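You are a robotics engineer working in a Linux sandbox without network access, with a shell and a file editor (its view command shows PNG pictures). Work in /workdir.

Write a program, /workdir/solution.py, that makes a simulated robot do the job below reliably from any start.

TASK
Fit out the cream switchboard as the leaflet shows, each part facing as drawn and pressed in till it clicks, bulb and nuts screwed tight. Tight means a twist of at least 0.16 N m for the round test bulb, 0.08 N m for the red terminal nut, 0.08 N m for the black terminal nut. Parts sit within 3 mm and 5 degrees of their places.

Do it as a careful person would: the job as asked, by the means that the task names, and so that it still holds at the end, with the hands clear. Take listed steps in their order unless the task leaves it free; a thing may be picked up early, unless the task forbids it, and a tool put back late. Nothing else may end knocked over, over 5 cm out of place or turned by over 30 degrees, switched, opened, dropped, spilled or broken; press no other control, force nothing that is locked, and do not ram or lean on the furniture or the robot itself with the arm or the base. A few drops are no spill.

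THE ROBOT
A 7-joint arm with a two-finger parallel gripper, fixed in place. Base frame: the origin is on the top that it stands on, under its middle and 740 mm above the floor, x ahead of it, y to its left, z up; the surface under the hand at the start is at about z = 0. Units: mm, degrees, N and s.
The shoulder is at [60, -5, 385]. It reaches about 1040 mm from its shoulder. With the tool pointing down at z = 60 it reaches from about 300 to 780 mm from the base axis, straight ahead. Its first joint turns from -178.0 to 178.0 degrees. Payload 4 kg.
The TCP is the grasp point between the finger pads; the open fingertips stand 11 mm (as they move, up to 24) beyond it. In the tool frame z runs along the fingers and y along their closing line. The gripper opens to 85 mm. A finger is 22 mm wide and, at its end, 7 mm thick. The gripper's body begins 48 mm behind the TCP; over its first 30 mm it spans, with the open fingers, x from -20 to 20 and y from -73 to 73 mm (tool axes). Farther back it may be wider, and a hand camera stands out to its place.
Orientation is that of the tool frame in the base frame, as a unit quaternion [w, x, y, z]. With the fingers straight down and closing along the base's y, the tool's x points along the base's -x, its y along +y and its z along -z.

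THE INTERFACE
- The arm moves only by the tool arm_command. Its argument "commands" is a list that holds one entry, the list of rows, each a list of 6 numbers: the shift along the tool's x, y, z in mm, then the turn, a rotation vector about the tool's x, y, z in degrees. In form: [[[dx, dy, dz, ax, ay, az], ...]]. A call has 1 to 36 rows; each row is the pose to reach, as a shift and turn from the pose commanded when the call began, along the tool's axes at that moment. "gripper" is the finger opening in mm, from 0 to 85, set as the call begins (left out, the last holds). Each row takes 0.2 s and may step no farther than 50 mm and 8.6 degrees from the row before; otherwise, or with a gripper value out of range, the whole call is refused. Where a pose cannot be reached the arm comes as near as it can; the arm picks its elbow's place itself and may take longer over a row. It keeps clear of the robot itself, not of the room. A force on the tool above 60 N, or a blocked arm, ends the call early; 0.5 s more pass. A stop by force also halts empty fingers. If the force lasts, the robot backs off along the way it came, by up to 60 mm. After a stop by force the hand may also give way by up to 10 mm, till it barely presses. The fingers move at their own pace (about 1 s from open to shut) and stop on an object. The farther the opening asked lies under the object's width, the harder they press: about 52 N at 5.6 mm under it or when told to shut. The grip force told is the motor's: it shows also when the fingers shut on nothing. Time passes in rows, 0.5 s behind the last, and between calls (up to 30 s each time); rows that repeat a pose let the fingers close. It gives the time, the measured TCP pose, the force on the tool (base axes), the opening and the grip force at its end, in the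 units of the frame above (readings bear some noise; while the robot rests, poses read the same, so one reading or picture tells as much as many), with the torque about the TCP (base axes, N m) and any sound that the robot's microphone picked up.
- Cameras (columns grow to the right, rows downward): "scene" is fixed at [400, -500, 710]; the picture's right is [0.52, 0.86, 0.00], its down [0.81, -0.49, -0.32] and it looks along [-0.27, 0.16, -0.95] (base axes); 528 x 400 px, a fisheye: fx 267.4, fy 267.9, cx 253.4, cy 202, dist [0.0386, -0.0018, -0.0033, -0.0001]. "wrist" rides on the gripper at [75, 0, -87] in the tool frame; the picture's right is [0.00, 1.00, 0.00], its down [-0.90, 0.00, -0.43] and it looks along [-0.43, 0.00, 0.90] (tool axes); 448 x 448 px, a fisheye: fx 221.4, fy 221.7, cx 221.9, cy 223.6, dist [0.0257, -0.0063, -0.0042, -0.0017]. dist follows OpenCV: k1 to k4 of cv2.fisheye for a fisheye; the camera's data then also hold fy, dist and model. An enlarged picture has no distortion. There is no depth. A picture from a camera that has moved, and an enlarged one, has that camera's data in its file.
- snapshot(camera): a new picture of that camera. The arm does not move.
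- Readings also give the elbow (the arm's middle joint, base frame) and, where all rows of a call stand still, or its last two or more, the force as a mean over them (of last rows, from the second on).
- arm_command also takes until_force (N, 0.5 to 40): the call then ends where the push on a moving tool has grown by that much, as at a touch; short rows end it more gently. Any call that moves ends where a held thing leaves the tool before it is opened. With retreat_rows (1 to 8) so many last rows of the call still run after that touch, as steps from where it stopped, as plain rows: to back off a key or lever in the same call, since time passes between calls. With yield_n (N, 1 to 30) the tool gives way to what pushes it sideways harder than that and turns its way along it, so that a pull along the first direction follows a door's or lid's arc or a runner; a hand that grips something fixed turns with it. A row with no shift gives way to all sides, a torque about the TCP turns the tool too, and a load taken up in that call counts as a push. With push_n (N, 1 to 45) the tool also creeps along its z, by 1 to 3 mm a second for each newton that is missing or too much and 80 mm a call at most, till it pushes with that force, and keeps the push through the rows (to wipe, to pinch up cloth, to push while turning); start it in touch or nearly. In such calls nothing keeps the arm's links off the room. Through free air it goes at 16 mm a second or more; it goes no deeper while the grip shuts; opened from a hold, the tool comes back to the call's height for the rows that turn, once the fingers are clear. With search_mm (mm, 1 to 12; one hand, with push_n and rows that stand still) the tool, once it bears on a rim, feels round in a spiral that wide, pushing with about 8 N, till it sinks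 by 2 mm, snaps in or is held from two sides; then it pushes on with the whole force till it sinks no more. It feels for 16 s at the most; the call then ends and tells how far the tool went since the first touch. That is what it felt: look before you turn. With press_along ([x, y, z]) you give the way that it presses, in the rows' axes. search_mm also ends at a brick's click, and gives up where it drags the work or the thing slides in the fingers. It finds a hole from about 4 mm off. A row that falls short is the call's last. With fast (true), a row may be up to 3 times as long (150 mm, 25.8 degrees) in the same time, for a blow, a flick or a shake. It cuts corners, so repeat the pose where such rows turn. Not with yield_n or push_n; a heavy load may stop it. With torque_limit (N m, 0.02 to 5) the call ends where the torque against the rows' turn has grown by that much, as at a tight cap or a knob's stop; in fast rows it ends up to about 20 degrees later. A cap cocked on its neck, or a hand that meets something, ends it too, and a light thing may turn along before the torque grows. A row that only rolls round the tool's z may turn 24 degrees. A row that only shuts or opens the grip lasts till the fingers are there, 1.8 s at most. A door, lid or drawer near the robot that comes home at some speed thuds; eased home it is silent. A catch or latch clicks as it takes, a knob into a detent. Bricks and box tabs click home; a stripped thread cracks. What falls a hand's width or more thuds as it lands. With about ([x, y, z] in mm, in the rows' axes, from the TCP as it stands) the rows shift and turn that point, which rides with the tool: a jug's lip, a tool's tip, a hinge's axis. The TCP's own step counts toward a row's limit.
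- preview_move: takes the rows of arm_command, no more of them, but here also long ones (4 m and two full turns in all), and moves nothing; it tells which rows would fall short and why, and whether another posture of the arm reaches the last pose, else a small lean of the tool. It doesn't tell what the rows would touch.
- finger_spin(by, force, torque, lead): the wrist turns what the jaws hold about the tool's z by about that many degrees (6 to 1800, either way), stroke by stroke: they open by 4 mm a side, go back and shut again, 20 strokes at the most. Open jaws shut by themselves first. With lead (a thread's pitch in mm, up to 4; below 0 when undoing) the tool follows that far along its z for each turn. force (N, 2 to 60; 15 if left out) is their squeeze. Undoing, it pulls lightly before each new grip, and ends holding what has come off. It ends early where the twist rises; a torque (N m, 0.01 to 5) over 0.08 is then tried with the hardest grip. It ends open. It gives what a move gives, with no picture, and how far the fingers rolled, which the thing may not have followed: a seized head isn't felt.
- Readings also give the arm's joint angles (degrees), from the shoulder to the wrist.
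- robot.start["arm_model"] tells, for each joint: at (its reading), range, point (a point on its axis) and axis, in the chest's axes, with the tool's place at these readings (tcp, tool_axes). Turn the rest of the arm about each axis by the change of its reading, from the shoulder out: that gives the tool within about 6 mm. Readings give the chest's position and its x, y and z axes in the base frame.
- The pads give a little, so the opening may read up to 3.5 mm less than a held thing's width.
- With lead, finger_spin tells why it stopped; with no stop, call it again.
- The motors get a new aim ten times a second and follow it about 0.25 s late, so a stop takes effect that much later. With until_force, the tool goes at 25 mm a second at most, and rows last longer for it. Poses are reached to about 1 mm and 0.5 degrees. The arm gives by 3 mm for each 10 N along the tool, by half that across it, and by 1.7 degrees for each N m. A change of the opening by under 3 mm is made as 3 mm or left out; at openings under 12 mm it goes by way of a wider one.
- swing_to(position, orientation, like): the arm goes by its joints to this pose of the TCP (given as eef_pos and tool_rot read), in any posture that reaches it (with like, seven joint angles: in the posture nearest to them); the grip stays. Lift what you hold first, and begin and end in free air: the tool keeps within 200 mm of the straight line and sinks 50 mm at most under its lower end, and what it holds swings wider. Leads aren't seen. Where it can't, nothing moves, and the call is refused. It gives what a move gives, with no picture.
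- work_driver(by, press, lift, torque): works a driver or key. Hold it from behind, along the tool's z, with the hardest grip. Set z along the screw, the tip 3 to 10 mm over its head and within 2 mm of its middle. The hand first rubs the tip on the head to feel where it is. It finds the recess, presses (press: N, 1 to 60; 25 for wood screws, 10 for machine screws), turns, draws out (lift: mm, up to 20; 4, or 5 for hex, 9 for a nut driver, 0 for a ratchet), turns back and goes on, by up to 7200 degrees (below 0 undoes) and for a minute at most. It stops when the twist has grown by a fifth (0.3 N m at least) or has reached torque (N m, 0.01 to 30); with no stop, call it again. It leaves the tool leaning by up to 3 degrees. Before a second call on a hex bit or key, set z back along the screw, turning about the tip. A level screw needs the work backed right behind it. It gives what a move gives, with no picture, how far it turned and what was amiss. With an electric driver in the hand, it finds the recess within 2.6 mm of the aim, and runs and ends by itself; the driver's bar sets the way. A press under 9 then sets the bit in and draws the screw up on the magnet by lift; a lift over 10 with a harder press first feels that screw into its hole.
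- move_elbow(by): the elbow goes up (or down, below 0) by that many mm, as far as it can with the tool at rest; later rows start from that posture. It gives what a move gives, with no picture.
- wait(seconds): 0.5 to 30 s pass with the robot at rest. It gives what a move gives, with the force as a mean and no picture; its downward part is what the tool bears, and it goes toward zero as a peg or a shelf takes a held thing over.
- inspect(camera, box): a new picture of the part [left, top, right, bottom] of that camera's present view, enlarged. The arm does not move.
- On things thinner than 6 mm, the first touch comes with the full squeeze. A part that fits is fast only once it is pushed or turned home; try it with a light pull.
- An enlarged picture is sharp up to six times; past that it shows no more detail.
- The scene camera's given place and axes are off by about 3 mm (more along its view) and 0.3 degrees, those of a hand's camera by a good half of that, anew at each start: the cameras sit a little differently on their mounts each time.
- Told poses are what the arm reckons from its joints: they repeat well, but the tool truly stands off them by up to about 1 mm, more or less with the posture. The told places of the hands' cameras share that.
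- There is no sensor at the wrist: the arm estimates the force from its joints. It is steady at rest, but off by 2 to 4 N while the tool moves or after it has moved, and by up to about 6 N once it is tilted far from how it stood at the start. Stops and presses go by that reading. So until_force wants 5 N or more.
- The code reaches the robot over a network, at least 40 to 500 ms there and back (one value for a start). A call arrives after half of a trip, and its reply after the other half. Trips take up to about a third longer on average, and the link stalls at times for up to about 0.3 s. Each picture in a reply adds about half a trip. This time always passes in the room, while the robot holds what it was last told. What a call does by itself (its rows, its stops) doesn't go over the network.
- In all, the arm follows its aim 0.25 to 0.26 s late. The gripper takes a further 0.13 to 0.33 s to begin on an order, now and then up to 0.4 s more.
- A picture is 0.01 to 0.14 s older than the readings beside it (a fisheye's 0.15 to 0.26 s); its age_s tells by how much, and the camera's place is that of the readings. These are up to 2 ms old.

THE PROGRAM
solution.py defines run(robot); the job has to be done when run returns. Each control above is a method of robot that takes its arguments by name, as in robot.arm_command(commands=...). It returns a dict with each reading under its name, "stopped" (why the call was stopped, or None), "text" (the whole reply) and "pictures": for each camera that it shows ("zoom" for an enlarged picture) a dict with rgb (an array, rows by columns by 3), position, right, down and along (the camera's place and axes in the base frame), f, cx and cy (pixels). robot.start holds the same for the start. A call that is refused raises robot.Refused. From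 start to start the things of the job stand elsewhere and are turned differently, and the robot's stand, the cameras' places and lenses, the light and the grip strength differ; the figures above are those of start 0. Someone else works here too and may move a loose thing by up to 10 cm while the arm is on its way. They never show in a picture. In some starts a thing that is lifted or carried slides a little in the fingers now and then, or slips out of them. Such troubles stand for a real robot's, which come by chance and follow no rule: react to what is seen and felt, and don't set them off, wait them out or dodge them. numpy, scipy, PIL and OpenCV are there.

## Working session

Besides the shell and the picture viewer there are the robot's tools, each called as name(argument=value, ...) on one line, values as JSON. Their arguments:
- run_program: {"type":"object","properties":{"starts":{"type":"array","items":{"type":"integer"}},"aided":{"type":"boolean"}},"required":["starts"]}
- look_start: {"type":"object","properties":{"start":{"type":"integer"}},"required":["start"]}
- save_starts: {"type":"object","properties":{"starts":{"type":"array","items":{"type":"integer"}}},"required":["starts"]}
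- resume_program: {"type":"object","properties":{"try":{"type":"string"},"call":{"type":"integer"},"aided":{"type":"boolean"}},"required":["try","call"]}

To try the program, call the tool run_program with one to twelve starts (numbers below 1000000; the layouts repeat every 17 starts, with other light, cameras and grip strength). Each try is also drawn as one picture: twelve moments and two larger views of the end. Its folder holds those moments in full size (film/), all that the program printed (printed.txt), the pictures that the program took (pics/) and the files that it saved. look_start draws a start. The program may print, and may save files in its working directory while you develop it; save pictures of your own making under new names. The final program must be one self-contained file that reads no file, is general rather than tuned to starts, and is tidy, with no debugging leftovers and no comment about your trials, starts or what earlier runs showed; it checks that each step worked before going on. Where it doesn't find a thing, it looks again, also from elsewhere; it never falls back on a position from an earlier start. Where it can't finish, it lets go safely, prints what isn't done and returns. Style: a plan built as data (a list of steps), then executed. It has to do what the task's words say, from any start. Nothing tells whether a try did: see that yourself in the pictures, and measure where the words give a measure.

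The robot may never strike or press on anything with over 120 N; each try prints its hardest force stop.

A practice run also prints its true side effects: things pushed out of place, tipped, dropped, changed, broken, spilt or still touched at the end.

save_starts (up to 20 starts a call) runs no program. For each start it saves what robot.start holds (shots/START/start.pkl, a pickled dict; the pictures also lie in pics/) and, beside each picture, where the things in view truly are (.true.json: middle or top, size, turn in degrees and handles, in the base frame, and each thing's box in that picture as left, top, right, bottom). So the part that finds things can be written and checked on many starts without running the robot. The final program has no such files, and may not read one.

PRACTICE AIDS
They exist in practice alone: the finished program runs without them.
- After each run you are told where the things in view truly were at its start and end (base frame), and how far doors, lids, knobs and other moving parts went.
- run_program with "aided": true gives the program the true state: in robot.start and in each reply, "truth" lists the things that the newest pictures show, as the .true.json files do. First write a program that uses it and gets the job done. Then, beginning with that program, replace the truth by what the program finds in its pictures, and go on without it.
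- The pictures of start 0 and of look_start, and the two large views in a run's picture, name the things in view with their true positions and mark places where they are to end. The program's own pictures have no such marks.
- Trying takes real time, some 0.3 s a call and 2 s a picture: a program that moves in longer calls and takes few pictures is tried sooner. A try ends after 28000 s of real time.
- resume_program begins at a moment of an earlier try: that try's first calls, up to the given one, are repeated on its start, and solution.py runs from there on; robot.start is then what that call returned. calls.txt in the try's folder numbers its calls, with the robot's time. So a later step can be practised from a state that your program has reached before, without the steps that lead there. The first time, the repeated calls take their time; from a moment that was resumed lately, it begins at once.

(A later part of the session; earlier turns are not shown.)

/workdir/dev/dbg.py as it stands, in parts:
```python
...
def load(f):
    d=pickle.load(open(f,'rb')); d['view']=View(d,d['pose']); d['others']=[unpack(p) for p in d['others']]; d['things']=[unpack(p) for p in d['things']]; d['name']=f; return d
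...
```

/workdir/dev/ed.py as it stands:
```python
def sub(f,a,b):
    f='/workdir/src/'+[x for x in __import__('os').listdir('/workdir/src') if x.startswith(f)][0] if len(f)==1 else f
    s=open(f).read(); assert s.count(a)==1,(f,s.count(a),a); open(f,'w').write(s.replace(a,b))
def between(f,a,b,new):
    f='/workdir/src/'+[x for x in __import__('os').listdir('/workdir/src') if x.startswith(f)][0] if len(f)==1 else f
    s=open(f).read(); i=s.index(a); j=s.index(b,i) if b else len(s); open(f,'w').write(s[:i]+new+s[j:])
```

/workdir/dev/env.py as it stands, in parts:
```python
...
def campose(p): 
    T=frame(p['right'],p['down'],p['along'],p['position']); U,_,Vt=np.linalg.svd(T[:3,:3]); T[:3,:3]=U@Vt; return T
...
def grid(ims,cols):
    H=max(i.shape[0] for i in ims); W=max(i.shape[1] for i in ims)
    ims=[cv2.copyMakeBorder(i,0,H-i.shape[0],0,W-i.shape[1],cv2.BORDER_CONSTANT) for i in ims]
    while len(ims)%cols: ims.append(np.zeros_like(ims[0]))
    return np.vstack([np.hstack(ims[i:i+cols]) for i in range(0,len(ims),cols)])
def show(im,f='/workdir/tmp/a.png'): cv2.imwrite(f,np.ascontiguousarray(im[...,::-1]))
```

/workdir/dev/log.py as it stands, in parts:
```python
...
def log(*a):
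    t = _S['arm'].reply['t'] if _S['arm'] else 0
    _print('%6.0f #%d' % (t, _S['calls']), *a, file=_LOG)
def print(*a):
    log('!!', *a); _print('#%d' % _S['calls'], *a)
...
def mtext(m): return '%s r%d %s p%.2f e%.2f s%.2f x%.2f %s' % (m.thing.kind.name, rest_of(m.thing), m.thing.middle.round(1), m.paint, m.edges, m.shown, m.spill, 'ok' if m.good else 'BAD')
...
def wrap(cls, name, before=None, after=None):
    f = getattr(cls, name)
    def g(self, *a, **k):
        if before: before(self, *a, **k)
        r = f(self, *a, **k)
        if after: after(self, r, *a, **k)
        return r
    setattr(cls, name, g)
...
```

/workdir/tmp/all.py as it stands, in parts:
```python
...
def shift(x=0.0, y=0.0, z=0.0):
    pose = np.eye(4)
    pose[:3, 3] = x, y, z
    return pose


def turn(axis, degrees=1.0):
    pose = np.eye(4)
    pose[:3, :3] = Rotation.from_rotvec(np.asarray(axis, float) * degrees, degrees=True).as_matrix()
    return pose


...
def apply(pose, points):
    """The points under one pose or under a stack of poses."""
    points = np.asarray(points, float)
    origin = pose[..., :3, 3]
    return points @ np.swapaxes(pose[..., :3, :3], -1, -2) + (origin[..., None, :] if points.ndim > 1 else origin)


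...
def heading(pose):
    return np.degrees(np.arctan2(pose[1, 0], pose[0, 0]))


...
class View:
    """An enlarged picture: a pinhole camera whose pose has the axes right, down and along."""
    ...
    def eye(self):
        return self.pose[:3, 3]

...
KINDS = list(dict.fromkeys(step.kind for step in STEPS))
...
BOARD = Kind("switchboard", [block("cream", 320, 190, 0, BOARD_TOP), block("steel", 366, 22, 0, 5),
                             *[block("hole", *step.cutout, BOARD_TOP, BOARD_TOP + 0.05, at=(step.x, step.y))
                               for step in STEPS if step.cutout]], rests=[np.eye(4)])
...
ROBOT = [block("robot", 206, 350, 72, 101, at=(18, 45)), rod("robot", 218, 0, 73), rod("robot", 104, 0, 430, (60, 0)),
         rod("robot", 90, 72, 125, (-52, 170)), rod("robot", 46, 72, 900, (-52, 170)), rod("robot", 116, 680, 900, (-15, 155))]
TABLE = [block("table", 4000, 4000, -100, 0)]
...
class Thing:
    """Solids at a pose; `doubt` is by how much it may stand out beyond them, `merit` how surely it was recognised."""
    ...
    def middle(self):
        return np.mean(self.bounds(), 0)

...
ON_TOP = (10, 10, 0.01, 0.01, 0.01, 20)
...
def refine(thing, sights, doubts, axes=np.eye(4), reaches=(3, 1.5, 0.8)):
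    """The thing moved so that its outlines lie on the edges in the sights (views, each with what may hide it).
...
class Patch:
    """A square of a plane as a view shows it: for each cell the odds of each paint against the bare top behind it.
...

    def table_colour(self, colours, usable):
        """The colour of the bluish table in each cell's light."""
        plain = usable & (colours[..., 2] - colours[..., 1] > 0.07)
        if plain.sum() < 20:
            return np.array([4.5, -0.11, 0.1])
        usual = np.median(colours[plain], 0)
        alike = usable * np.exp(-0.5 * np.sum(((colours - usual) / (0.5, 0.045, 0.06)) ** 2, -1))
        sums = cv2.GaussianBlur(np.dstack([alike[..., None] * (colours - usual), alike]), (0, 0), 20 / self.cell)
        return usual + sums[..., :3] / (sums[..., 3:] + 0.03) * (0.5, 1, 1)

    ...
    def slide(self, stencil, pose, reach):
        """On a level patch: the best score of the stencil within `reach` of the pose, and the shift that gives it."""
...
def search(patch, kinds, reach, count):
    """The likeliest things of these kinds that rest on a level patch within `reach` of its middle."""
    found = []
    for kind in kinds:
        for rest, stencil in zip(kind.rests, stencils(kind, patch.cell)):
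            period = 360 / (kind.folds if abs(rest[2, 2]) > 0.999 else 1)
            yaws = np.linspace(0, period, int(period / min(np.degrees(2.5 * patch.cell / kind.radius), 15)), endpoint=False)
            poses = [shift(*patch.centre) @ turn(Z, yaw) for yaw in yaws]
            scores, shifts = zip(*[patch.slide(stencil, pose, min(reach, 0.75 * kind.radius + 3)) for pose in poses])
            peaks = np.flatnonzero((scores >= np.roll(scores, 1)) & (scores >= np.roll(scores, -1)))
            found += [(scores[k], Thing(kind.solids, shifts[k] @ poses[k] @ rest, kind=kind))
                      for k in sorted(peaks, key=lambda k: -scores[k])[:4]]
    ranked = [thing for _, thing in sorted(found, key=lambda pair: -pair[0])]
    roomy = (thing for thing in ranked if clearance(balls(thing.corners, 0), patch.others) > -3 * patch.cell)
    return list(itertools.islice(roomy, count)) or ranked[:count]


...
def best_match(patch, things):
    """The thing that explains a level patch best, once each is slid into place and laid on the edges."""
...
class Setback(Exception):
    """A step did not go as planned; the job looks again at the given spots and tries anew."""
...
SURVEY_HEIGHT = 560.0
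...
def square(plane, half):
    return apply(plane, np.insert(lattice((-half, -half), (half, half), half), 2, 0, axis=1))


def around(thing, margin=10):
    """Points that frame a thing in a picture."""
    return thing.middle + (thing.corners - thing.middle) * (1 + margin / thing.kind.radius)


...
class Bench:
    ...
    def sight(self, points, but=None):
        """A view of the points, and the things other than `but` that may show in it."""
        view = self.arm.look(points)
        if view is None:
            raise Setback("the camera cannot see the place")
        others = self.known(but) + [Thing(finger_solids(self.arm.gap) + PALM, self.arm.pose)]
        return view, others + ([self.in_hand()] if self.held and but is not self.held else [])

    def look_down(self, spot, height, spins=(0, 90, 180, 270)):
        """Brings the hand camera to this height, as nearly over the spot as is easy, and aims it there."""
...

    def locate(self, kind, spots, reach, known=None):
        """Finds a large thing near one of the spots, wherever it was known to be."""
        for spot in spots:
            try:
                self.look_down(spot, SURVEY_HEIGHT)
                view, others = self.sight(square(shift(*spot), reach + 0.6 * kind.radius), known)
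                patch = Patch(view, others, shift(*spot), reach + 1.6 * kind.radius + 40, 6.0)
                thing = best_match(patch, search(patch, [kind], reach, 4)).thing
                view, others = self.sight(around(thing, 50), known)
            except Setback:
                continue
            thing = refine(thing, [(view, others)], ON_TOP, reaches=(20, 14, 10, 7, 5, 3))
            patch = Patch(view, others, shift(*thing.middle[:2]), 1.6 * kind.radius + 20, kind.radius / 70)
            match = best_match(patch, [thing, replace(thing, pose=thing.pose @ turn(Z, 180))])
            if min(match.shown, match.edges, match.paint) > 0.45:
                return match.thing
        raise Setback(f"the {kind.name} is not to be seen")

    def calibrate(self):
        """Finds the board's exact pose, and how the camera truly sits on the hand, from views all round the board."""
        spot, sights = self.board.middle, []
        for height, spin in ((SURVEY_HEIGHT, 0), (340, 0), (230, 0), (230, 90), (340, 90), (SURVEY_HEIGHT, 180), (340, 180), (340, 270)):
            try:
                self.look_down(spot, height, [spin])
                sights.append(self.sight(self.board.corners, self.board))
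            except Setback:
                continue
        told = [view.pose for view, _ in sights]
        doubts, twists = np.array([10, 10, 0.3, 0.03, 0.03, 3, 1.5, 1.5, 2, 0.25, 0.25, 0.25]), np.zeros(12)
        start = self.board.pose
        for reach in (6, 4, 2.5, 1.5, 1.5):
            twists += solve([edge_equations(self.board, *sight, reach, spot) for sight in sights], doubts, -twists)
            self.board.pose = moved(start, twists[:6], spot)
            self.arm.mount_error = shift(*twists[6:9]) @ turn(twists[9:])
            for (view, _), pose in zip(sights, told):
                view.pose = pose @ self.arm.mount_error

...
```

```bash
cd /workdir && cat dev/log.py dev/mk.sh dev/lg.sh dev/dbg.py dev/ed.py dev/x_explore.py; cat dev/rerec.py dev/dry.py; ls runs | tail -30
```

```text
# ---- dev logging ----
import pickle, os, sys, time, traceback
_print = print
np.set_printoptions(suppress=True)
_S = dict(n=0, arm=None, fit=None, calls=0)
_LOG = open('log.txt', 'w', buffering=1)
os.makedirs('dbg', exist_ok=True)
def log(*a):
    t = _S['arm'].reply['t'] if _S['arm'] else 0
    _print('%6.0f #%d' % (t, _S['calls']), *a, file=_LOG)
def print(*a):
    log('!!', *a); _print('#%d' % _S['calls'], *a)
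_ALL = {k.name: k for k in KINDS + [BOARD, RACK, LEAFLET]}
def pack(t):
    return (t.kind.name if t.kind else [(s.paint, s.points, s.bevel) for s in t.solids], t.pose, t.doubt, t.merit)
def unpack(p):
    k = _ALL[p[0]] if isinstance(p[0], str) else None
    return Thing(k.solids if k else [Solid(*s) for s in p[0]], p[1], p[2], k, p[3])
def dump(tag, view, others, things, extra=None, text=''):
    _S['n'] += 1; name = 'dbg/%03d_%s' % (_S['n'], tag.replace(' ', '_'))
    pickle.dump(dict(rgb=view.rgb.astype(np.uint8), f=view.f, cx=view.centre[0], cy=view.centre[1], pose=view.pose, others=[pack(t) for t in others],
                     things=[pack(t) for t in things], extra=extra, text=text), open(name + '.pkl', 'wb'))
    log(name, text)
def rest_of(t):
    return int(np.argmax([(apply(t.kind.spins, r[2, :3]) @ t.pose[2, :3]).max() for r in t.kind.rests]))
def mtext(m): return '%s r%d %s p%.2f e%.2f s%.2f x%.2f %s' % (m.thing.kind.name, rest_of(m.thing), m.thing.middle.round(1), m.paint, m.edges, m.shown, m.spill, 'ok' if m.good else 'BAD')
def diff(a, b, axes=np.eye(4)):
    d = min((b @ s for s in a.kind.spins), key=lambda p: np.linalg.norm(rotvec(inverse(p) @ a.pose)))
    R = axes[:3, :3]
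    return '%s %s' % (((apply(a.pose, a.kind.middle) - apply(d, a.kind.middle)) @ R).round(1), (rotvec(a.pose @ inverse(d)) @ R).round(1))
_recognise, _confirm, _mih, _mis, _plan_carry = recognise, confirm, measure_in_hand, measure_in_seat, plan_carry
def recognise(view, others, spot, kinds):
    m = _recognise(view, others, spot, kinds); dump('rec', view, others, [m.thing], spot, mtext(m)); return m
def confirm(part, view, others, doubts):
    m = _confirm(part, view, others, doubts); dump('confirm ' + part.kind.name, view, others, [part, m.thing], doubts, mtext(m) + ' d ' + diff(m.thing, part.pose)); return m
def measure_in_hand(part, tool, view, others):
    p, s = _mih(part, tool, view, others); dump('hand ' + part.kind.name, view, others, [part, p], tool, 'e%.2f d(tool) %s gap %.1f' % (s, diff(p, part.pose, tool), _S['arm'].gap)); return p, s
def measure_in_seat(part, view, others):
    h, s = _mis(part, view, others); dump('seat ' + part.kind.name, view, others, [part, replace(part, pose=shift(z=h) @ part.pose)], None, 'e%.2f h %.1f' % (s, h)); return h, s
def plan_carry(kind, pose, goals, *a, **k):
    t0 = time.process_time(); c = _plan_carry(kind, pose, goals, *a, **k); tl = lambda T: round(angle(T[:3, 2], -Z))
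    log('plan', kind.name, len(goals), 'none' if not c else 'w%.0f hold %.1f pick %.1f (%d) put %.1f (%d) at %s' % (c.hold.width, c.hold.cost, c.pick.cost, tl(c.pick.tool), c.put.cost, tl(c.put.tool), c.put.part[:3, 3].round()), '%.1fs' % (time.process_time() - t0))
    return c
def wrap(cls, name, before=None, after=None):
    f = getattr(cls, name)
    def g(self, *a, **k):
        if before: before(self, *a, **k)
        r = f(self, *a, **k)
        if after: after(self, r, *a, **k)
        return r
    setattr(cls, name, g)
class Counting:
    def __init__(self, robot): self._r = robot
    def __getattr__(self, name):
        f = getattr(self._r, name)
        if name in ('start', 'Refused'): return f
        def g(**k):
            _S['calls'] += 1
            try: r = f(**k)
            except self._r.Refused as e:
                _S['calls'] -= 1; log('   REFUSED', name, _S['arm'].joints.round(), np.round(k.get('like', 0)), str(e)[:60]); raise
            if r.get('stopped') or r.get('heard') or name == 'finger_spin' or 'push_n' in k:
                log('  ', name, {a: b for a, b in k.items() if a in ('push_n', 'search_mm', 'until_force', 'by')}, r['eef_pos'], 'F', r['wrist_force'], 'gap', r['finger_gap'], 'heard', r.get('heard'), '|', (r.get('stopped') or '').replace('the force on the tool changed by as much as was asked; the commanded pose now lies on the row', 'FORCE')[:170],
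                    {a: b for a, b in r.items() if a not in _KEYS and not a.startswith('stopped')})
            return r
        return g
_KEYS = ('heard', 'text', 't', 'eef_pos', 'tool_rot', 'wrist_force', 'torque', 'finger_gap', 'finger_force', 'joint angles', 'elbow', 'pictures', 'truth', 'chest position', 'chest axes', 'mean force', "joints allow a turn about the tool's z of")
def save_state(f, tag):
    b = f.bench
    pickle.dump(dict(calls=_S['calls'], room=[pack(t) for t in b.room], board=pack(b.board), rack=b.rack and pack(b.rack), fitted={STEPS.index(s): pack(t) for s, t in b.fitted.items()},
                     loose=[pack(t) for t in b.loose], clutter=[pack(t) for t in b.clutter], bare=b.bare, fast=[STEPS.index(s) for s in f.fast], mount_error=f.arm.mount_error, joints=f.arm.joints), open('dbg/state_%s.pkl' % tag, 'wb'))
def load_state(f, path):
    d = pickle.load(open(path, 'rb')); b = f.bench
    b.room, b.loose, b.clutter = ([unpack(p) for p in d[k]] for k in ('room', 'loose', 'clutter'))
    b.board, b.rack, b.bare = unpack(d['board']), unpack(d['rack']), d['bare']
    b.fitted = {STEPS[k]: unpack(p) for k, p in d['fitted'].items()}; f.fast = {STEPS[k] for k in d['fast']}; f.arm.mount_error = d['mount_error']; _S['calls'] += d['calls']
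def _begin(self, robot): _S['fit'] = self
wrap(Fitter, '__init__', _begin)
wrap(Arm, '__init__', None, lambda self, r, robot: _S.update(arm=self))
wrap(Fitter, 'fit', lambda self, step: (log('=====', STEPS.index(step), step.kind.name), save_state(self, '%02d' % STEPS.index(step))))
wrap(Bench, 'locate', None, lambda self, t, kind, *a: log('located', kind.name, t.pose[:3, 3].round(1), round(heading(t.pose), 1), 'merit %.2f' % t.merit))
wrap(Bench, 'calibrate', None, lambda self, r: log('calibrated', self.board.pose[:3, 3].round(2), round(heading(self.board.pose), 2), self.arm.mount_error[:3, 3].round(2), rotvec(self.arm.mount_error).round(2)))
wrap(Bench, 'survey', lambda self, spot, **k: log('survey', spot.round()))
_look_down = Bench.look_down
def _logged_look_down(self, spot, *a, **k):
    try: _look_down(self, spot, *a, **k)
    except Setback as e: log('   NOLOOK', spot.round(), a, e); raise
Bench.look_down = _logged_look_down
wrap(Bench, 'sort_out', lambda self, patches, *a: [dump('tile', p.view, p.others, []) for p in patches])
wrap(Bench, 'explore', None, lambda self, r: (log('explored', sorted((t.kind.name, rest_of(t), round(float(t.merit), 2)) for t in self.loose), 'clutter', [t.middle.round().tolist() for t in self.clutter]), save_state(_S['fit'], 'explored'),
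     (lambda have, want: have != want and print('census: missing', [n for n in set(want) for _ in range(want.count(n) - have.count(n))], 'extra', [n for n in set(have) for _ in range(have.count(n) - want.count(n))]))(sorted(t.kind.name for t in self.loose), sorted(s.kind.name for s in STEPS))))
wrap(Bench, 'travel', None, lambda self, r, j: log('  travel to', self.arm.pose[:3, 3].round(), self.arm.joints.round()))
wrap(Fitter, 'sight_goal', None, lambda self, g, goal, support: log('  goal shift', (g - goal)[:3, 3].round(2), rotvec(g @ inverse(goal)).round(2)))
_sight = Bench.sight
def _dumped_sight(self, points, but=None):
    v, o = _sight(self, points, but)
    if but is self.board and but is not None: dump('board', v, o, [self.board])
    return v, o
Bench.sight = _dumped_sight
wrap(Fitter, 'bring', None, lambda self, r, *a: log('  target', r[1][:3, 3].round(1), 'at', self.arm.pose[:3, 3].round(1), 'rot', rotvec(inverse(r[1]) @ self.arm.pose).round(1)))
wrap(Fitter, 'press_with_fingertips', lambda self, step: print('fingertips', step.kind.name))
wrap(Fitter, 'screw_anew', lambda self, step: print('screw anew', step.kind.name))
_run = run
def run(robot):
    try:
        _run(Counting(robot))
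    except Exception:
        print(traceback.format_exc()[-900:])
    log('end; cpu %.0f' % time.process_time())
#!/bin/bash
cd /workdir; cat src/*.py "$@" > solution.py; python3 -c "import ast;ast.parse(open('solution.py').read())"
#!/bin/bash
# lg.sh RUN/START from to [extra egrep -v]
d=/workdir/runs/${1/\//_start}
grep -v -E "_tile|_rec |_board |${4:-zzzz}" $d/log.txt | sed -e "s/heard None | stopped in row .*FORCE.*/touch/; s/arm_command //; s/ {}$//; s/heard None//; s/dbg\///; s/{'until_force': /uf/; s/{'push_n': /push/" | awk -v a=$2 -v b=$3 '$1>=a && $1<=b' | tr -s ' ' | cut -c1-${W:-170}
from env import *
_ALL = {k.name: k for k in KINDS + [BOARD, RACK, LEAFLET]}
def unpack(p):
    k = _ALL[p[0]] if isinstance(p[0], str) else None
    return Thing(k.solids if k else [Solid(*s) for s in p[0]], p[1], p[2], k, p[3])
def load(f):
    d=pickle.load(open(f,'rb')); d['view']=View(d,d['pose']); d['others']=[unpack(p) for p in d['others']]; d['things']=[unpack(p) for p in d['things']]; d['name']=f; return d
def dots(th,v,others=(),im=None,k=1,col=(0,255,0),sp=4):
    if im is None: im=cv2.resize(v.rgb.astype(np.uint8),None,fx=k,fy=k,interpolation=cv2.INTER_CUBIC)
    for p in outline(th,v,others,sp)[1]:
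        q=np.round((p+.5)*k-.5).astype(int); cv2.circle(im,(int(q[0]),int(q[1])),0 if k<=.8 else 1,col,-1)
    return im
def pic(d,k=1.0,things=None):
    v=d['view']; im=cv2.resize((255*(v.rgb/255)**.8).astype(np.uint8),None,fx=k,fy=k,interpolation=cv2.INTER_AREA if k<1 else cv2.INTER_CUBIC)
    th=d['things'] if things is None else things
    if th: dots(th[-1],v,d['others'],im,k)
    n=d['name'].split('/'); cv2.putText(im,n[-3][:3]+'/'+n[-3][9:]+' '+n[-1][:-4],(2,11),0,.38,(255,255,0),1)
    import re; cv2.putText(im,re.sub(r'\[.*?\]','',d['text'])[:48],(2,im.shape[0]-4),0,.38,(255,255,0),1)
    return im
def files(args):
    out=[]
    for a in args:
        r,pats=a.split(':'); 
        for p in pats.split(','):
            p=('%03d_*'%int(p)) if p.isdigit() else '*'+p+'*'
            out+=sorted(f for f in glob.glob('/workdir/runs/%s/dbg/%s'%(r.replace('/','_start'),p)) if 'state_' not in f)
    return out
if __name__=='__main__':
    cols,k=int(sys.argv[1]),float(sys.argv[2])
    show(grid([pic(load(f),k) for f in files(sys.argv[3:])],cols))
class FakeArm: pass
def state(run,tag):
    d=pickle.load(open('/workdir/runs/%s/dbg/state_%s.pkl'%(run.replace('/','_start'),tag),'rb')); a=FakeArm(); a.joints=d['joints']; a.pose=forward(a.joints)[2]; a.gap=85; a.mount_error=d['mount_error']; b=Bench(a)
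    b.room, b.loose, b.clutter = ([unpack(p) for p in d[k]] for k in ('room', 'loose', 'clutter'))
    b.board, b.rack, b.bare = unpack(d['board']), unpack(d['rack']), d['bare']; b.fitted = {STEPS[k]: unpack(p) for k, p in d['fitted'].items()}
    f=Fitter.__new__(Fitter); f.arm=a; f.bench=b; f.fast=set(); f.hold=None
    return f
def sub(f,a,b):
    f='/workdir/src/'+[x for x in __import__('os').listdir('/workdir/src') if x.startswith(f)][0] if len(f)==1 else f
    s=open(f).read(); assert s.count(a)==1,(f,s.count(a),a); open(f,'w').write(s.replace(a,b))
def between(f,a,b,new):
    f='/workdir/src/'+[x for x in __import__('os').listdir('/workdir/src') if x.startswith(f)][0] if len(f)==1 else f
    s=open(f).read(); i=s.index(a); j=s.index(b,i) if b else len(s); open(f,'w').write(s[:i]+new+s[j:])

def run(robot):
    f=Fitter(Counting(robot))
    try: f.bench.explore()
    except Exception: print(traceback.format_exc()[-900:])
    log('end; cpu %.0f' % time.process_time())
from dbg import *
for f in files(sys.argv[1:]):
    d=load(f); m=recognise(d['view'],d['others'],d['extra'],KINDS)
    print(f.split('/')[-3][:3],f.split('/')[-1][:3],'%-15s'%m.thing.kind.name,m.thing.middle[:2].round(),'p%.2f e%.2f s%.2f x%.2f m%.2f'%(m.paint,m.edges,m.shown,m.spill,m.thing.merit),'' if m.good else 'BAD')
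# offline dry run of the planner: dry.py RUN/START [tag]
from dbg import *
np.set_printoptions(suppress=True)
STAT=[]
def refresh(b):
    b.room[1]=Thing(ROBOT,np.eye(4))
    b.room[2]=Thing(WALLS,b.board.pose)
def dry(f,verbose=True):
    b=f.bench; a=f.arm; tl=lambda T: round(angle(T[:3,2],-Z)); out=[]
    b.find_rack=lambda:None
    def go(joints,cloud,what):
        t0=time.process_time(); r=next(routes(a.joints,joints,cloud,b.obstacles(),ALL_LEVELS),None); dt=time.process_time()-t0
        if r is None: a.joints=joints; return '%s nNone %.1fs'%(what,dt)
        ch=np.vstack([a.joints,r]); L=np.abs(np.diff(ch,axis=0)).max(1).sum(); P=apply(inverse(b.board.pose),forward(np.concatenate([np.linspace(p,q,5) for p,q in zip(ch,ch[1:])]))[2][:,:3,3])
        if what=='carry': STAT.append((P[:,2].max(),P[:,0].max(),P[:,1].min(),np.linalg.norm(np.diff(P,axis=0),axis=1).sum(),L))
        a.joints=joints; return '%s n%d %d° z%d %.1fs'%(what,len(r),L,P[:,2].max(),dt)
    def pick(part,carry):
        s=('SLANT ' if carry.pick.way[0] else '')+go(carry.pick.joints,hand_balls(carry.hold.opening),'to'); b.lift_off(part); b.held=replace(part,pose=inverse(carry.hold.tool)); f.hold=carry.hold
        s+=' | '+go(carry.put.joints,np.concatenate([hand_balls(round(carry.hold.width)),balls(b.held.corners,3)]),'carry')
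        out.append('   %s at %s: w%.0f hold %.1f pick %.1f (%d) put %.1f (%d) %s'%(part.kind.name,part.middle.round()[:2],carry.hold.width,carry.hold.cost,carry.pick.cost,tl(carry.pick.tool),carry.put.cost,tl(carry.put.tool),s)); return True
    def set_down(stand,support): b.loose.append(replace(b.held,pose=stand.part,doubt=2.0)); b.held=None; out[-1]+=' -> %s r%d'%(stand.part[:2,3].round(),int(np.argmax([(apply(b.loose[-1].kind.spins,r[2,:3])@stand.part[2,:3]).max() for r in b.loose[-1].kind.rests])))
    def insert(step,stand): b.fitted[step]=replace(b.held,pose=stand.part,doubt=.5); b.held=None; out[-1]+=' -> seat'
    f.pick,f.set_down,f.insert=pick,set_down,insert
    def find(kind):
        p=[q for q in b.loose if q.kind is kind]
        if not p: raise LookupError('none')
        return p
    f.find=find
    moves=0; fails=[]
    for step in STEPS:
        if step in b.fitted: continue
        for k in range(5):
            t0=time.process_time()
            try: f.move(step)
            except (Setback,LookupError) as e: out.append('   FAIL %s %s'%(step.kind.name,e)); fails.append(step.kind.name); break
            finally:
                out[-1]+=' (%.0fs)'%(time.process_time()-t0)
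                if verbose or 'nNone' in out[-1] or 'SLANT' in out[-1] or 'FAIL' in out[-1]: print(out[-1],flush=True)
            moves+=1
            if step in b.fitted: break
        else: fails.append(step.kind.name+' loops')
    S=np.array(STAT); print(sys.argv[1],'moves',moves,'fails',fails,'cpu %.0f'%time.process_time(),'z',np.percentile(S[:,0],[50,90,100]).round(),'xmax %.0f ymin %.0f len %.0f deg %.0f'%(S[:,1].max(),S[:,2].min(),S[:,3].sum(),S[:,4].sum()))
if __name__=='__main__':
    f=state(sys.argv[1],sys.argv[2] if len(sys.argv)>2 else 'explored'); refresh(f.bench); dry(f,not os.environ.get('Q'))
022_start1
023_start0
023_start1
023_start2
023_start3
024_start0
025_start0
026_start0
027_start0
028_start0
029_start0
030_start4
030_start5
030_start6
030_start7
030_start8
030_start9
031_start4
031_start5
031_start8
031_start9
032_start10
032_start11
032_start12
032_start13
032_start14
032_start15
032_start16
032_start23
032_start9
```

```bash
cd /workdir && cat dev/env.py; grep -h -E "located|calibrated|census|explored" runs/032_start*/log.txt | cut -c1-150 | grep -v explored; ls runs/032_start11/pics | head -20; ls runs/032_start11
```

```text
import sys,pickle,glob,os,time
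sys.path.insert(0,'/workdir/dev')
_upto=os.environ.get('UPTO','z')
exec(compile(''.join(open(f).read() for f in sorted(glob.glob('/workdir/src/*.py')) if os.path.basename(f)[0]<=_upto),'/workdir/tmp/all.py','exec'))
open('/workdir/tmp/all.py','w').write(''.join(open(f).read() for f in sorted(glob.glob('/workdir/src/*.py')) if os.path.basename(f)[0]<=_upto))
def campose(p): 
    T=frame(p['right'],p['down'],p['along'],p['position']); U,_,Vt=np.linalg.svd(T[:3,:3]); T[:3,:3]=U@Vt; return T
def loadview(f,fix=np.eye(4)):
    d=pickle.load(open(f,'rb')); v=View(d['pic'],campose(d['pic'])@fix); v.name=os.path.basename(f)[:-4]; v.tool=np.eye(4); v.tool[:3,:3]=d['R']; v.tool[:3,3]=d['p']; v.extra=d['extra']; v.pic=d['pic']; return v
def grid(ims,cols):
    H=max(i.shape[0] for i in ims); W=max(i.shape[1] for i in ims)
    ims=[cv2.copyMakeBorder(i,0,H-i.shape[0],0,W-i.shape[1],cv2.BORDER_CONSTANT) for i in ims]
    while len(ims)%cols: ims.append(np.zeros_like(ims[0]))
    return np.vstack([np.hstack(ims[i:i+cols]) for i in range(0,len(ims),cols)])
def show(im,f='/workdir/tmp/a.png'): cv2.imwrite(f,np.ascontiguousarray(im[...,::-1]))
     8 #7 located switchboard [270.  150.9  -0. ] -89.9 merit 1.46
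    12 #11 located leaflet [514.  128.7   0. ] -85.1 merit 1.00
    72 #45 calibrated [269.13 149.36  -0.05] -89.99 [-0.95  0.53 -0.16] [-0.06 -0.07  0.03]
    82 #52 located rack [383.7 464.2  -0.1] -90.0 merit 1.70
     8 #7 located switchboard [ 256.1 -120.9   -0. ] -135.1 merit 0.58
    15 #13 located leaflet [ 339.3 -379.7    0. ] -132.3 merit 1.15
    74 #46 calibrated [ 256.9  -122.57    0.02] -135.03 [ 1.32 -0.   -0.13] [ 0.14 -0.02 -0.02]
    81 #52 located rack [529.1 -11.5   0. ] -135.0 merit 1.71
   217 #153 !! census: missing [] extra ['white socket']
    11 #8 located switchboard [297.4 -82.7  -0. ] -135.0 merit 1.45
    19 #13 located leaflet [ 467.3 -229.2   -0. ] -133.8 merit 1.05
    91 #47 calibrated [296.21 -84.64   0.04] -135.08 [0.81 0.22 0.92] [0.16 0.05 0.01]
   102 #54 located rack [600.2  57.1   0. ] -135.0 merit 1.76
     7 #6 located switchboard [268.7 198.6  -0. ] -90.0 merit 1.32
    13 #10 located leaflet [495.6 146.9   0. ] -83.0 merit 1.12
    82 #42 calibrated [269.43 199.23  -0.01] -89.94 [0.05 1.06 0.25] [0.15 0.08 0.01]
    93 #48 located rack [384.3 514.   -0. ] -89.9 merit 1.69
    11 #8 located switchboard [269.3 100.8   0. ] -90.0 merit 1.11
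    16 #12 located leaflet [477.7 146.5  -0. ] -92.7 merit 1.05
    78 #46 calibrated [270.27 100.04   0.23] -90.07 [ 0.13 -1.94  3.35] [ 0.03 -0.06 -0.03]
    87 #53 located rack [384.7 414.7   0.3] -90.1 merit 1.61
     8 #6 located switchboard [270.4 100.1  -0. ] -90.3 merit 1.36
    13 #10 located leaflet [499.5  61.5   0. ] -94.2 merit 1.07
    81 #43 calibrated [269.59  99.6    0.02] -90.3 [-0.96  0.8  -0.13] [0.04 0.05 0.01]
    91 #50 located rack [384.2 414.4   0. ] -90.3 merit 1.63
    11 #8 located switchboard [271.1 151.8   0. ] -90.1 merit 1.34
    16 #12 located leaflet [497.1  87.7   0. ] -91.5 merit 0.84
    86 #46 calibrated [270.19 150.25  -0.03] -90.14 [0.15 1.02 0.99] [ 0.02 -0.03 -0.02]
    99 #53 located rack [384.8 465.   -0. ] -90.1 merit 1.64
    24 #19 located switchboard [267.3 249.5  -0. ] -90.1 merit 0.97
    30 #24 located leaflet [514.7 234.8  -0. ] -89.3 merit 0.92
    85 #58 calibrated [269.38 249.99   0.02] -90.07 [ 0.07  0.5  -1.37] [-0.15  0.11  0.04]
    99 #66 located rack [383.9 564.9   0. ] 89.9 merit 1.24
   232 #160 !! census: missing ['black socket', 'regulator knob', 'piano switch', 'piano switch', 'piano switch', 'pilot lamp', 'white socket', 'fuse 
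     7 #6 located switchboard [300.4 -83.2  -0. ] -135.0 merit 1.38
    14 #12 located leaflet [ 466.8 -269.9    0. ] -135.6 merit 1.00
    74 #46 calibrated [297.41 -84.47  -0.03] -134.88 [ 1.35 -0.31 -0.51] [-0.    0.15 -0.01]
    82 #53 located rack [583.9  53.1  -0. ] -130.4 merit 1.72
000_scene.json
000_scene.png
000_wrist.json
000_wrist.png
007_zoom.json
007_zoom.png
008_zoom.json
008_zoom.png
014_zoom.json
014_zoom.png
015_zoom.json
015_zoom.png
021_zoom.json
021_zoom.png
027_zoom.json
027_zoom.png
030_zoom.json
030_zoom.png
035_zoom.json
035_zoom.png
calls.txt
dbg
film
film.png
log.txt
pics
printed.txt
solution.py
```

```bash
cd /workdir && cat > dev/loc.py <<'EOF'
# offline test of the first two views of locate: loc.py RUN/START kind pic1 pic2 spot
from dbg import *
import json
def zoom(run,n):
    d='/workdir/runs/%s/pics/%03d_zoom'%(run.replace('/','_start'),n)
    p=json.load(open(d+'.json')); p['rgb']=cv2.imread(d+'.png')[...,::-1].copy()
    return View(p,campose(p))
def zooms(run): return sorted(int(os.path.basename(f)[:3]) for f in glob.glob('/workdir/runs/%s/pics/*_zoom.json'%run.replace('/','_start')))
EOF
cd dev; export OMP_NUM_THREADS=1 OPENBLAS_NUM_THREADS=1; python3 - <<'EOF'
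from loc import *
ims=[]
for run in ('032/11','032/23'):
    print(zooms(run)[:10])
    for n in zooms(run)[:4]:
        v=zoom(run,n); ims.append(cv2.resize(v.rgb.astype(np.uint8),None,fx=.8,fy=.8))
show(grid(ims,4))
EOF
```

```text
[7, 8, 14, 15, 21, 27, 30, 35, 39, 45]
[7, 8, 14, 15, 22, 23, 28, 29, 34, 39]
```

View /workdir/tmp/a.png

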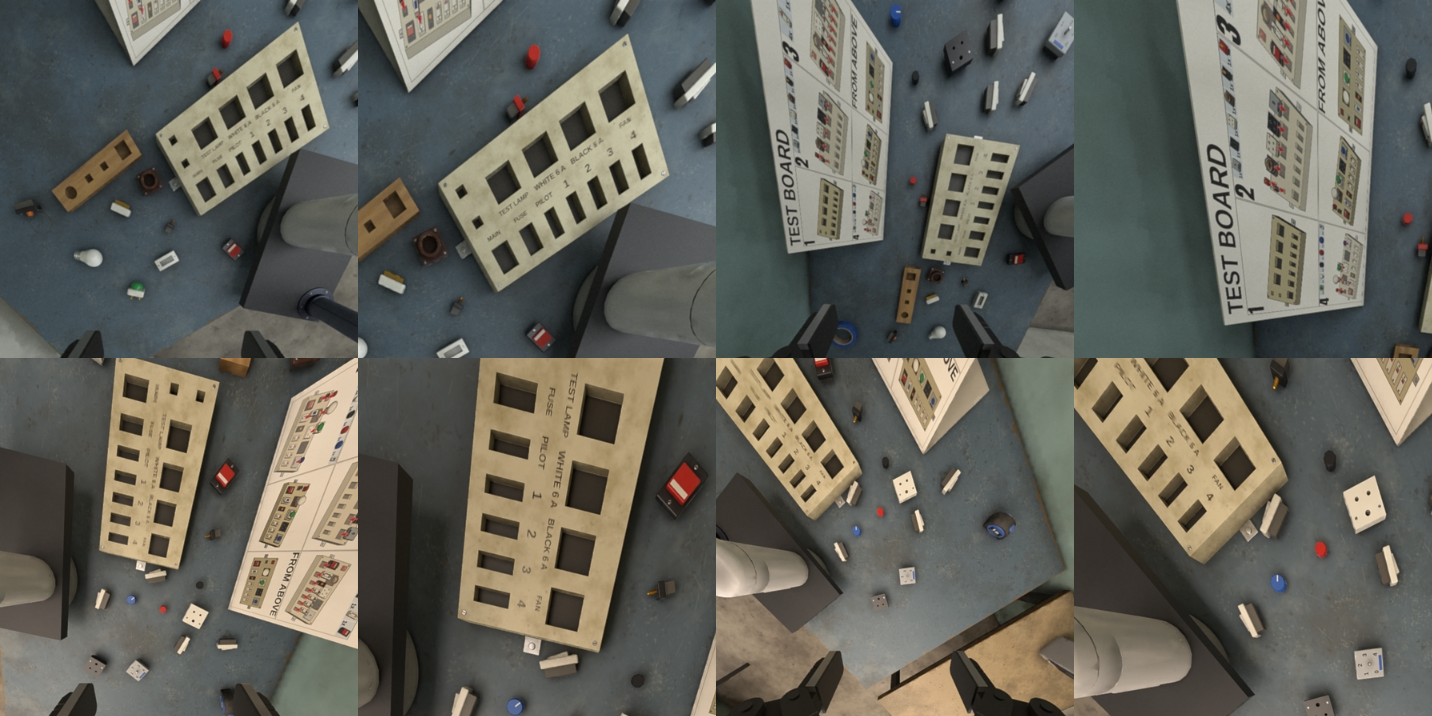

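```bash
cd /workdir/dev; export OMP_NUM_THREADS=1 OPENBLAS_NUM_THREADS=1; python3 - <<'EOF'
from ed import *
between('c','    def table_colour(','        usual = np.median(','''    def table_colour(self, colours, usable):
        """The colour of the table in each cell's light; but for things that are plainly blue, it is the bluest in sight."""
        blueness = colours[..., 2] - colours[..., 1]
        plain = usable & (blueness < 0.72)
        if plain.sum() < 20:
            return np.array([4.5, -0.11, 0.1])
        plain &= blueness > np.percentile(blueness[plain], 85) - 0.12
''')
sub('c','''            scores, shifts = zip(*[patch.slide(stencil, pose, min(reach, 0.75 * kind.radius + 3)) for pose in poses])
''','''            span = min(reach, 0.75 * kind.radius + 3) if kind in KINDS else reach
            scores, shifts = zip(*[patch.slide(stencil, pose, span) for pose in poses])
''')
EOF
time python3 rerec.py 032/23:_rec > ../tmp/r23.txt & (time python3 rerec.py 032/11:_rec > ../tmp/r11.txt); wait; cat ../tmp/r23.txt; echo; cat ../tmp/r11.txt
```

```text
032 013 pilot lamp      [ 90. 106.] p0.00 e0.00 s0.00 x0.00 m0.00 BAD
032 014 black nut       [183.  95.] p0.00 e0.44 s0.00 x0.00 m0.44 BAD
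032 019 main switch     [ 613. -254.] p0.67 e0.49 s1.00 x0.55 m0.61 BAD
032 020 piano switch    [548. -72.] p0.90 e0.93 s1.00 x0.07 m1.76 
032 021 white socket    [ 606. -245.] p0.64 e0.44 s1.00 x0.49 m0.59 BAD
032 022 black nut       [ 480. -220.] p-0.91 e0.21 s1.00 x0.00 m-0.70 BAD
032 023 fuse base       [303.  66.] p0.51 e0.42 s0.74 x0.58 m0.35 BAD
032 028 black nut       [456.  79.] p-0.60 e0.21 s1.00 x0.00 m-0.39 BAD
032 029 main switch     [419. 290.] p0.81 e0.81 s1.00 x0.00 m1.62 
032 030 piano switch    [314.  62.] p0.83 e0.91 s0.91 x0.00 m1.74 
032 031 piano switch    [407. 474.] p0.08 e0.48 s0.13 x0.19 m0.37 BAD
032 032 fuse base       [521. 317.] p0.00 e0.42 s0.00 x0.00 m0.42 BAD
032 033 black nut       [428.  65.] p0.48 e0.82 s1.00 x0.01 m1.28 
032 034 main switch     [420. 290.] p0.81 e0.81 s1.00 x0.00 m1.63 
032 035 black socket    [354. 174.] p0.72 e0.29 s0.19 x0.20 m0.80 BAD
032 036 black socket    [354. 217.] p0.76 e0.32 s0.18 x0.15 m0.93 BAD
032 037 black socket    [354. 377.] p0.24 e0.34 s0.18 x0.00 m0.58 BAD
032 038 black socket    [354. 377.] p0.22 e0.38 s0.18 x0.00 m0.60 BAD
032 039 pilot lamp      [366. 293.] p0.40 e0.19 s0.29 x0.15 m0.44 BAD
032 040 bulb holder     [506. 506.] p0.70 e0.68 s1.00 x0.01 m1.37 
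032 041 pilot lamp      [409. 474.] p0.45 e0.23 s0.21 x0.08 m0.60 BAD
032 042 black terminal  [430.  69.] p-0.03 e0.44 s1.00 x0.01 m0.40 BAD
032 047 piano switch    [184. 120.] p0.00 e0.89 s0.00 x0.00 m0.89 BAD
032 048 pilot lamp      [110. 158.] p0.00 e0.00 s0.00 x0.17 m-0.17 BAD
032 049 black terminal  [113. 151.] p0.00 e0.00 s0.00 x0.20 m-0.20 BAD
032 050 red terminal    [233.  97.] p0.00 e0.55 s0.00 x0.08 m0.47 BAD
032 051 piano switch    [313.  62.] p0.82 e0.91 s0.95 x0.04 m1.69 
032 052 fan regulator   [199. 207.] p0.00 e0.14 s0.00 x0.00 m0.14 BAD
032 053 white socket    [296.  75.] p0.49 e0.21 s0.64 x0.34 m0.37 BAD
032 054 white socket    [198. 314.] p0.00 e0.91 s0.00 x0.00 m0.91 BAD
032 059 bulb holder     [505. 506.] p0.76 e0.73 s1.00 x0.01 m1.48 
032 060 test bulb       [280. 728.] p0.86 e0.84 s1.00 x0.00 m1.71 
032 061 red terminal    [442. 589.] p0.84 e0.58 s1.00 x0.00 m1.42 
032 062 black nut       [403. 468.] p-0.96 e0.63 s0.00 x0.11 m-0.44 BAD
032 063 fuse base       [386. 659.] p-0.13 e0.69 s0.01 x0.02 m0.54 BAD
032 064 black socket    [400. 511.] p0.65 e0.40 s0.13 x0.06 m0.99 BAD
032 065 black socket    [400. 581.] p0.63 e0.39 s0.12 x0.04 m0.98 BAD
032 066 black terminal  [406. 477.] p0.40 e0.50 s0.07 x0.19 m0.71 BAD
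032 071 test bulb       [281. 728.] p0.83 e0.79 s1.00 x0.00 m1.62 
032 072 night lamp      [205. 724.] p0.81 e0.90 s1.00 x0.00 m1.71 

032 013 white socket    [ -72. -492.] p0.88 e0.95 s1.00 x0.02 m1.81 
032 014 fan regulator   [-123. -334.] p0.85 e0.96 s1.00 x0.00 m1.81 
032 015 white socket    [  81. -204.] p0.55 e0.50 s0.72 x0.29 m0.76 BAD
032 016 fuse base       [ 160. -292.] p0.39 e0.40 s1.00 x0.67 m0.11 BAD
032 017 piano switch    [ -10. -427.] p0.85 e0.78 s1.00 x0.01 m1.63 
032 018 piano switch    [  46. -334.] p0.89 e0.83 s1.00 x0.00 m1.72 
032 019 piano switch    [ -27. -297.] p0.84 e0.75 s1.00 x0.00 m1.59 
032 020 fuse base       [ 106. -238.] p0.56 e0.35 s0.82 x0.66 m0.25 BAD
032 025 white socket    [ -72. -489.] p0.87 e0.97 s1.00 x0.00 m1.84 
032 026 black socket    [  76. -448.] p0.84 e0.63 s1.00 x0.00 m1.47 
032 027 white socket    [ 118. -741.] p0.62 e0.41 s1.00 x0.44 m0.59 BAD
032 028 fuse base       [ 174. -304.] p0.59 e0.49 s1.00 x0.54 m0.54 BAD
032 029 piano switch    [ -10. -424.] p0.64 e0.87 s1.00 x0.02 m1.50 
032 030 piano switch    [ 185. -396.] p0.88 e0.84 s1.00 x0.01 m1.71 
032 031 test bulb       [ 110. -249.] p0.63 e0.23 s0.88 x0.64 m0.22 BAD
032 032 regulator knob  [ 146. -591.] p0.89 e0.79 s1.00 x0.00 m1.68 
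032 033 white socket    [ 182. -303.] p0.54 e0.47 s0.69 x0.53 m0.47 BAD
032 034 black nut       [ 172. -480.] p0.64 e0.86 s1.00 x0.00 m1.50 
032 039 bulb holder     [407. -21.] p0.55 e0.56 s0.60 x0.16 m0.95 
032 040 red terminal    [ 307. -242.] p0.83 e0.78 s1.00 x0.23 m1.38 
032 041 white socket    [ 173. -298.] p0.62 e0.46 s0.73 x0.54 m0.55 BAD
032 042 white socket    [ 173. -298.] p0.62 e0.47 s0.73 x0.54 m0.55 BAD
032 043 red nut         [ 301. -302.] p0.90 e0.84 s1.00 x0.00 m1.74 
032 044 fuse base       [ 100. -241.] p0.80 e0.41 s0.98 x0.61 m0.59 BAD
032 045 pilot lamp      [ 290. -232.] p0.67 e0.39 s0.37 x0.16 m0.90 BAD
032 046 black socket    [ 261. -239.] p0.67 e0.30 s0.18 x0.26 m0.71 BAD
032 047 black socket    [495. -60.] p0.71 e0.29 s0.09 x0.04 m0.95 BAD
032 048 pilot lamp      [ 292. -231.] p0.66 e0.53 s0.37 x0.20 m0.98 BAD
032 053 main switch     [162.  90.] p0.65 e0.73 s1.00 x0.00 m1.37 
032 054 fuse base       [329. 154.] p0.89 e0.96 s1.00 x0.00 m1.85 
032 055 white socket    [  73. -203.] p0.56 e0.51 s0.73 x0.27 m0.80 
032 056 white socket    [ 121. -250.] p0.49 e0.46 s0.67 x0.61 m0.34 BAD
032 057 fuse base       [ 109. -255.] p0.61 e0.45 s0.97 x0.56 m0.49 BAD
032 058 black terminal  [338.  66.] p0.70 e0.68 s1.00 x0.00 m1.39 
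032 059 fuse base       [ 109. -255.] p0.60 e0.44 s0.97 x0.57 m0.47 BAD
032 064 regulator knob  [883. -14.] p0.43 e0.31 s1.00 x0.61 m0.13 BAD
032 065 regulator knob  [801.   4.] p0.85 e0.32 s1.00 x0.64 m0.52 BAD
032 066 pilot lamp      [687.  98.] p0.80 e0.75 s1.00 x0.08 m1.48 
032 067 regulator knob  [802. -61.] p0.81 e0.41 s1.00 x0.54 m0.67 BAD
032 068 fuse carrier    [464.  49.] p0.86 e0.93 s1.00 x0.02 m1.77 
032 069 regulator knob  [864.  10.] p0.57 e0.41 s1.00 x0.51 m0.47 BAD
032 070 regulator knob  [833. -77.] p0.73 e0.49 s1.00 x0.53 m0.69 BAD
032 071 test bulb       [532. 186.] p0.83 e0.80 s1.00 x0.00 m1.62 
032 072 regulator knob  [843.  18.] p0.71 e0.55 s1.00 x0.50 m0.76 BAD
032 077 test bulb       [530. 185.] p0.86 e0.77 s1.00 x0.00 m1.63 
032 078 night lamp      [393. 252.] p0.87 e0.78 s1.00 x0.00 m1.65 
032 079 fuse base       [327. 152.] p0.90 e0.91 s1.00 x0.01 m1.80 
032 080 fuse carrier    [462.  48.] p0.77 e0.81 s1.00 x0.00 m1.58 
real	1m2.723s
user	1m2.063s
sys	0m0.342s

real	1m22.277s
user	1m20.803s
sys	0m0.673s
```

```bash
cd /workdir/dev; export OMP_NUM_THREADS=1 OPENBLAS_NUM_THREADS=1; cat > t14.py <<'EOF'
from loc import *
np.set_printoptions(suppress=True)
room=[Thing(TABLE,np.eye(4)),Thing(ROBOT,np.eye(4))]
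for run in sys.argv[1:]:
    z=zooms(run); kind=BOARD; spot=apply(turn(Z,10),340*X); reach=190
    view=zoom(run,z[0]); t0=time.process_time()
    patch = Patch(view, room, shift(*spot), reach + 1.6 * kind.radius + 40, 6.0)
    m = best_match(patch, search(patch, [kind], reach, 4)); thing=m.thing
    s='%s wide %s %.0f p%.2f e%.2f s%.2f x%.2f'%(run,thing.pose[:2,3].round(),heading(thing.pose),m.paint,m.edges,m.shown,m.spill)
    view=zoom(run,z[1])
    thing = refine(thing, [(view, room)], ON_TOP, reaches=(20, 14, 10, 7, 5, 3))
    patch = Patch(view, room, shift(*thing.middle[:2]), 1.6 * kind.radius + 20, kind.radius / 70,[thing])
    m = best_match(patch, [thing, replace(thing, pose=thing.pose @ turn(Z, 180))]); thing=m.thing
    print(s,'| near %s %.0f p%.2f e%.2f s%.2f x%.2f'%(thing.pose[:2,3].round(),heading(thing.pose),m.paint,m.edges,m.shown,m.spill),'%.0fs'%(time.process_time()-t0),flush=True)
EOF
python3 t14.py 032/9 032/10 032/11 032/12 032/13 032/14 032/15 032/16 032/23 > ../tmp/o1.txt & python3 t14.py 030/4 030/5 030/7 030/8 023/0 023/1 023/2 023/3 > ../tmp/o2.txt; wait; cat ../tmp/o1.txt ../tmp/o2.txt
```

```text
032/9 wide [301. -83.] -135 p0.82 e0.98 s1.00 x0.55 | near [300. -83.] -135 p0.82 e0.97 s1.00 x0.41 1s
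032/10 wide [270. 151.] -90 p0.80 e0.99 s1.00 x0.17 | near [270. 151.] -90 p0.79 e0.98 s1.00 x0.31 1s
032/11 wide [ 226. -151.] -135 p0.82 e0.97 s1.00 x0.35 | near [ 226. -151.] -135 p0.84 e0.98 s1.00 x0.28 1s
032/12 wide [298. -83.] -135 p0.85 e0.99 s1.00 x0.34 | near [297. -83.] -135 p0.83 e0.99 s1.00 x0.37 1s
032/13 wide [269. 198.] -90 p0.84 e0.99 s1.00 x0.54 | near [269. 199.] -90 p0.80 e0.97 s0.98 x0.46 1s
032/14 wide [269. 101.] -90 p0.78 e0.96 s1.00 x0.50 | near [269. 101.] -90 p0.77 e0.86 s1.00 x0.54 1s
032/15 wide [270. 100.] -90 p0.79 e0.99 s1.00 x0.32 | near [270. 100.] -90 p0.77 e0.98 s1.00 x0.39 1s
032/16 wide [271. 152.] -90 p0.82 e0.98 s1.00 x0.30 | near [271. 152.] -90 p0.78 e0.98 s1.00 x0.43 1s
032/23 wide [268. 251.] -90 p0.84 e0.99 s1.00 x0.63 | near [268. 251.] -90 p0.81 e0.99 s0.84 x0.56 1s
030/4 wide [270. 199.] -90 p0.82 e0.99 s1.00 x0.28 | near [270. 199.] -90 p0.78 e0.99 s0.98 x0.40 1s
030/5 wide [270. 149.] -90 p0.81 e0.99 s1.00 x0.27 | near [270. 149.] -90 p0.79 e0.98 s1.00 x0.40 1s
030/7 wide [270. 150.] -90 p0.82 e0.99 s1.00 x0.49 | near [270. 150.] -90 p0.80 e0.98 s1.00 x0.42 1s
030/8 wide [297. -85.] -135 p0.84 e0.97 s1.00 x0.49 | near [296. -85.] -135 p0.83 e0.98 s1.00 x0.45 1s
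023/0 wide [269. 150.] -90 p0.81 e0.99 s1.00 x0.37 | near [269. 150.] -90 p0.78 e0.99 s1.00 x0.45 1s
023/1 wide [368. -12.] -135 p0.86 e0.96 s1.00 x0.25 | near [368. -12.] -135 p0.84 e0.94 s1.00 x0.28 1s
023/2 wide [330. -48.] -135 p0.83 e0.92 s1.00 x0.23 | near [330. -47.] -135 p0.83 e0.84 s1.00 x0.20 1s
023/3 wide [269. 247.] -90 p0.82 e0.92 s1.00 x0.26 | near [269. 247.] -90 p0.79 e0.86 s0.85 x0.41 1s
```

```bash
cd /workdir/dev; python3 - <<'EOF'
from ed import *
between('f','    def locate(','    def calibrate(','''    def locate(self, kind, spots, reach, known=None):
        """Finds a large thing near one of the spots, wherever it was known to be; looks on till a match is sure."""
        matches = []
        for spot in spots:
            try:
                self.look_down(spot, SURVEY_HEIGHT)
                view, others = self.sight(square(shift(*spot), reach + 0.6 * kind.radius), known)
                patch = Patch(view, others, shift(*spot), reach + 1.6 * kind.radius + 40, 6.0)
                thing = best_match(patch, search(patch, [kind], reach, 4)).thing
                view, others = self.sight(around(thing, 50), known)
            except Setback:
                continue
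            thing = refine(thing, [(view, others)], ON_TOP, reaches=(20, 14, 10, 7, 5, 3))
            patch = Patch(view, others, shift(*thing.middle[:2]), 1.6 * kind.radius + 20, kind.radius / 70, [thing])
            match = best_match(patch, [thing, replace(thing, pose=thing.pose @ turn(Z, 180))])
            if min(match.shown, match.edges, match.paint) > 0.45:
                matches.append(match)
                if match.edges > 0.7:
                    break
        if not matches:
            raise Setback(f"the {kind.name} is not to be seen")
        return max(matches, key=lambda match: match.edges).thing

''')
sub('/workdir/dev/log.py',"wrap(Bench, 'calibrate',","""_best_match = best_match
def best_match(patch, things):
    m = _best_match(patch, things)
    if m.thing.kind not in KINDS: log('  big', mtext(m), round(heading(m.thing.pose), 1))
    return m
wrap(Bench, 'calibrate',""")
EOF
./mk.sh dev/log.py dev/x_explore.py
```

```text
(no output)
```

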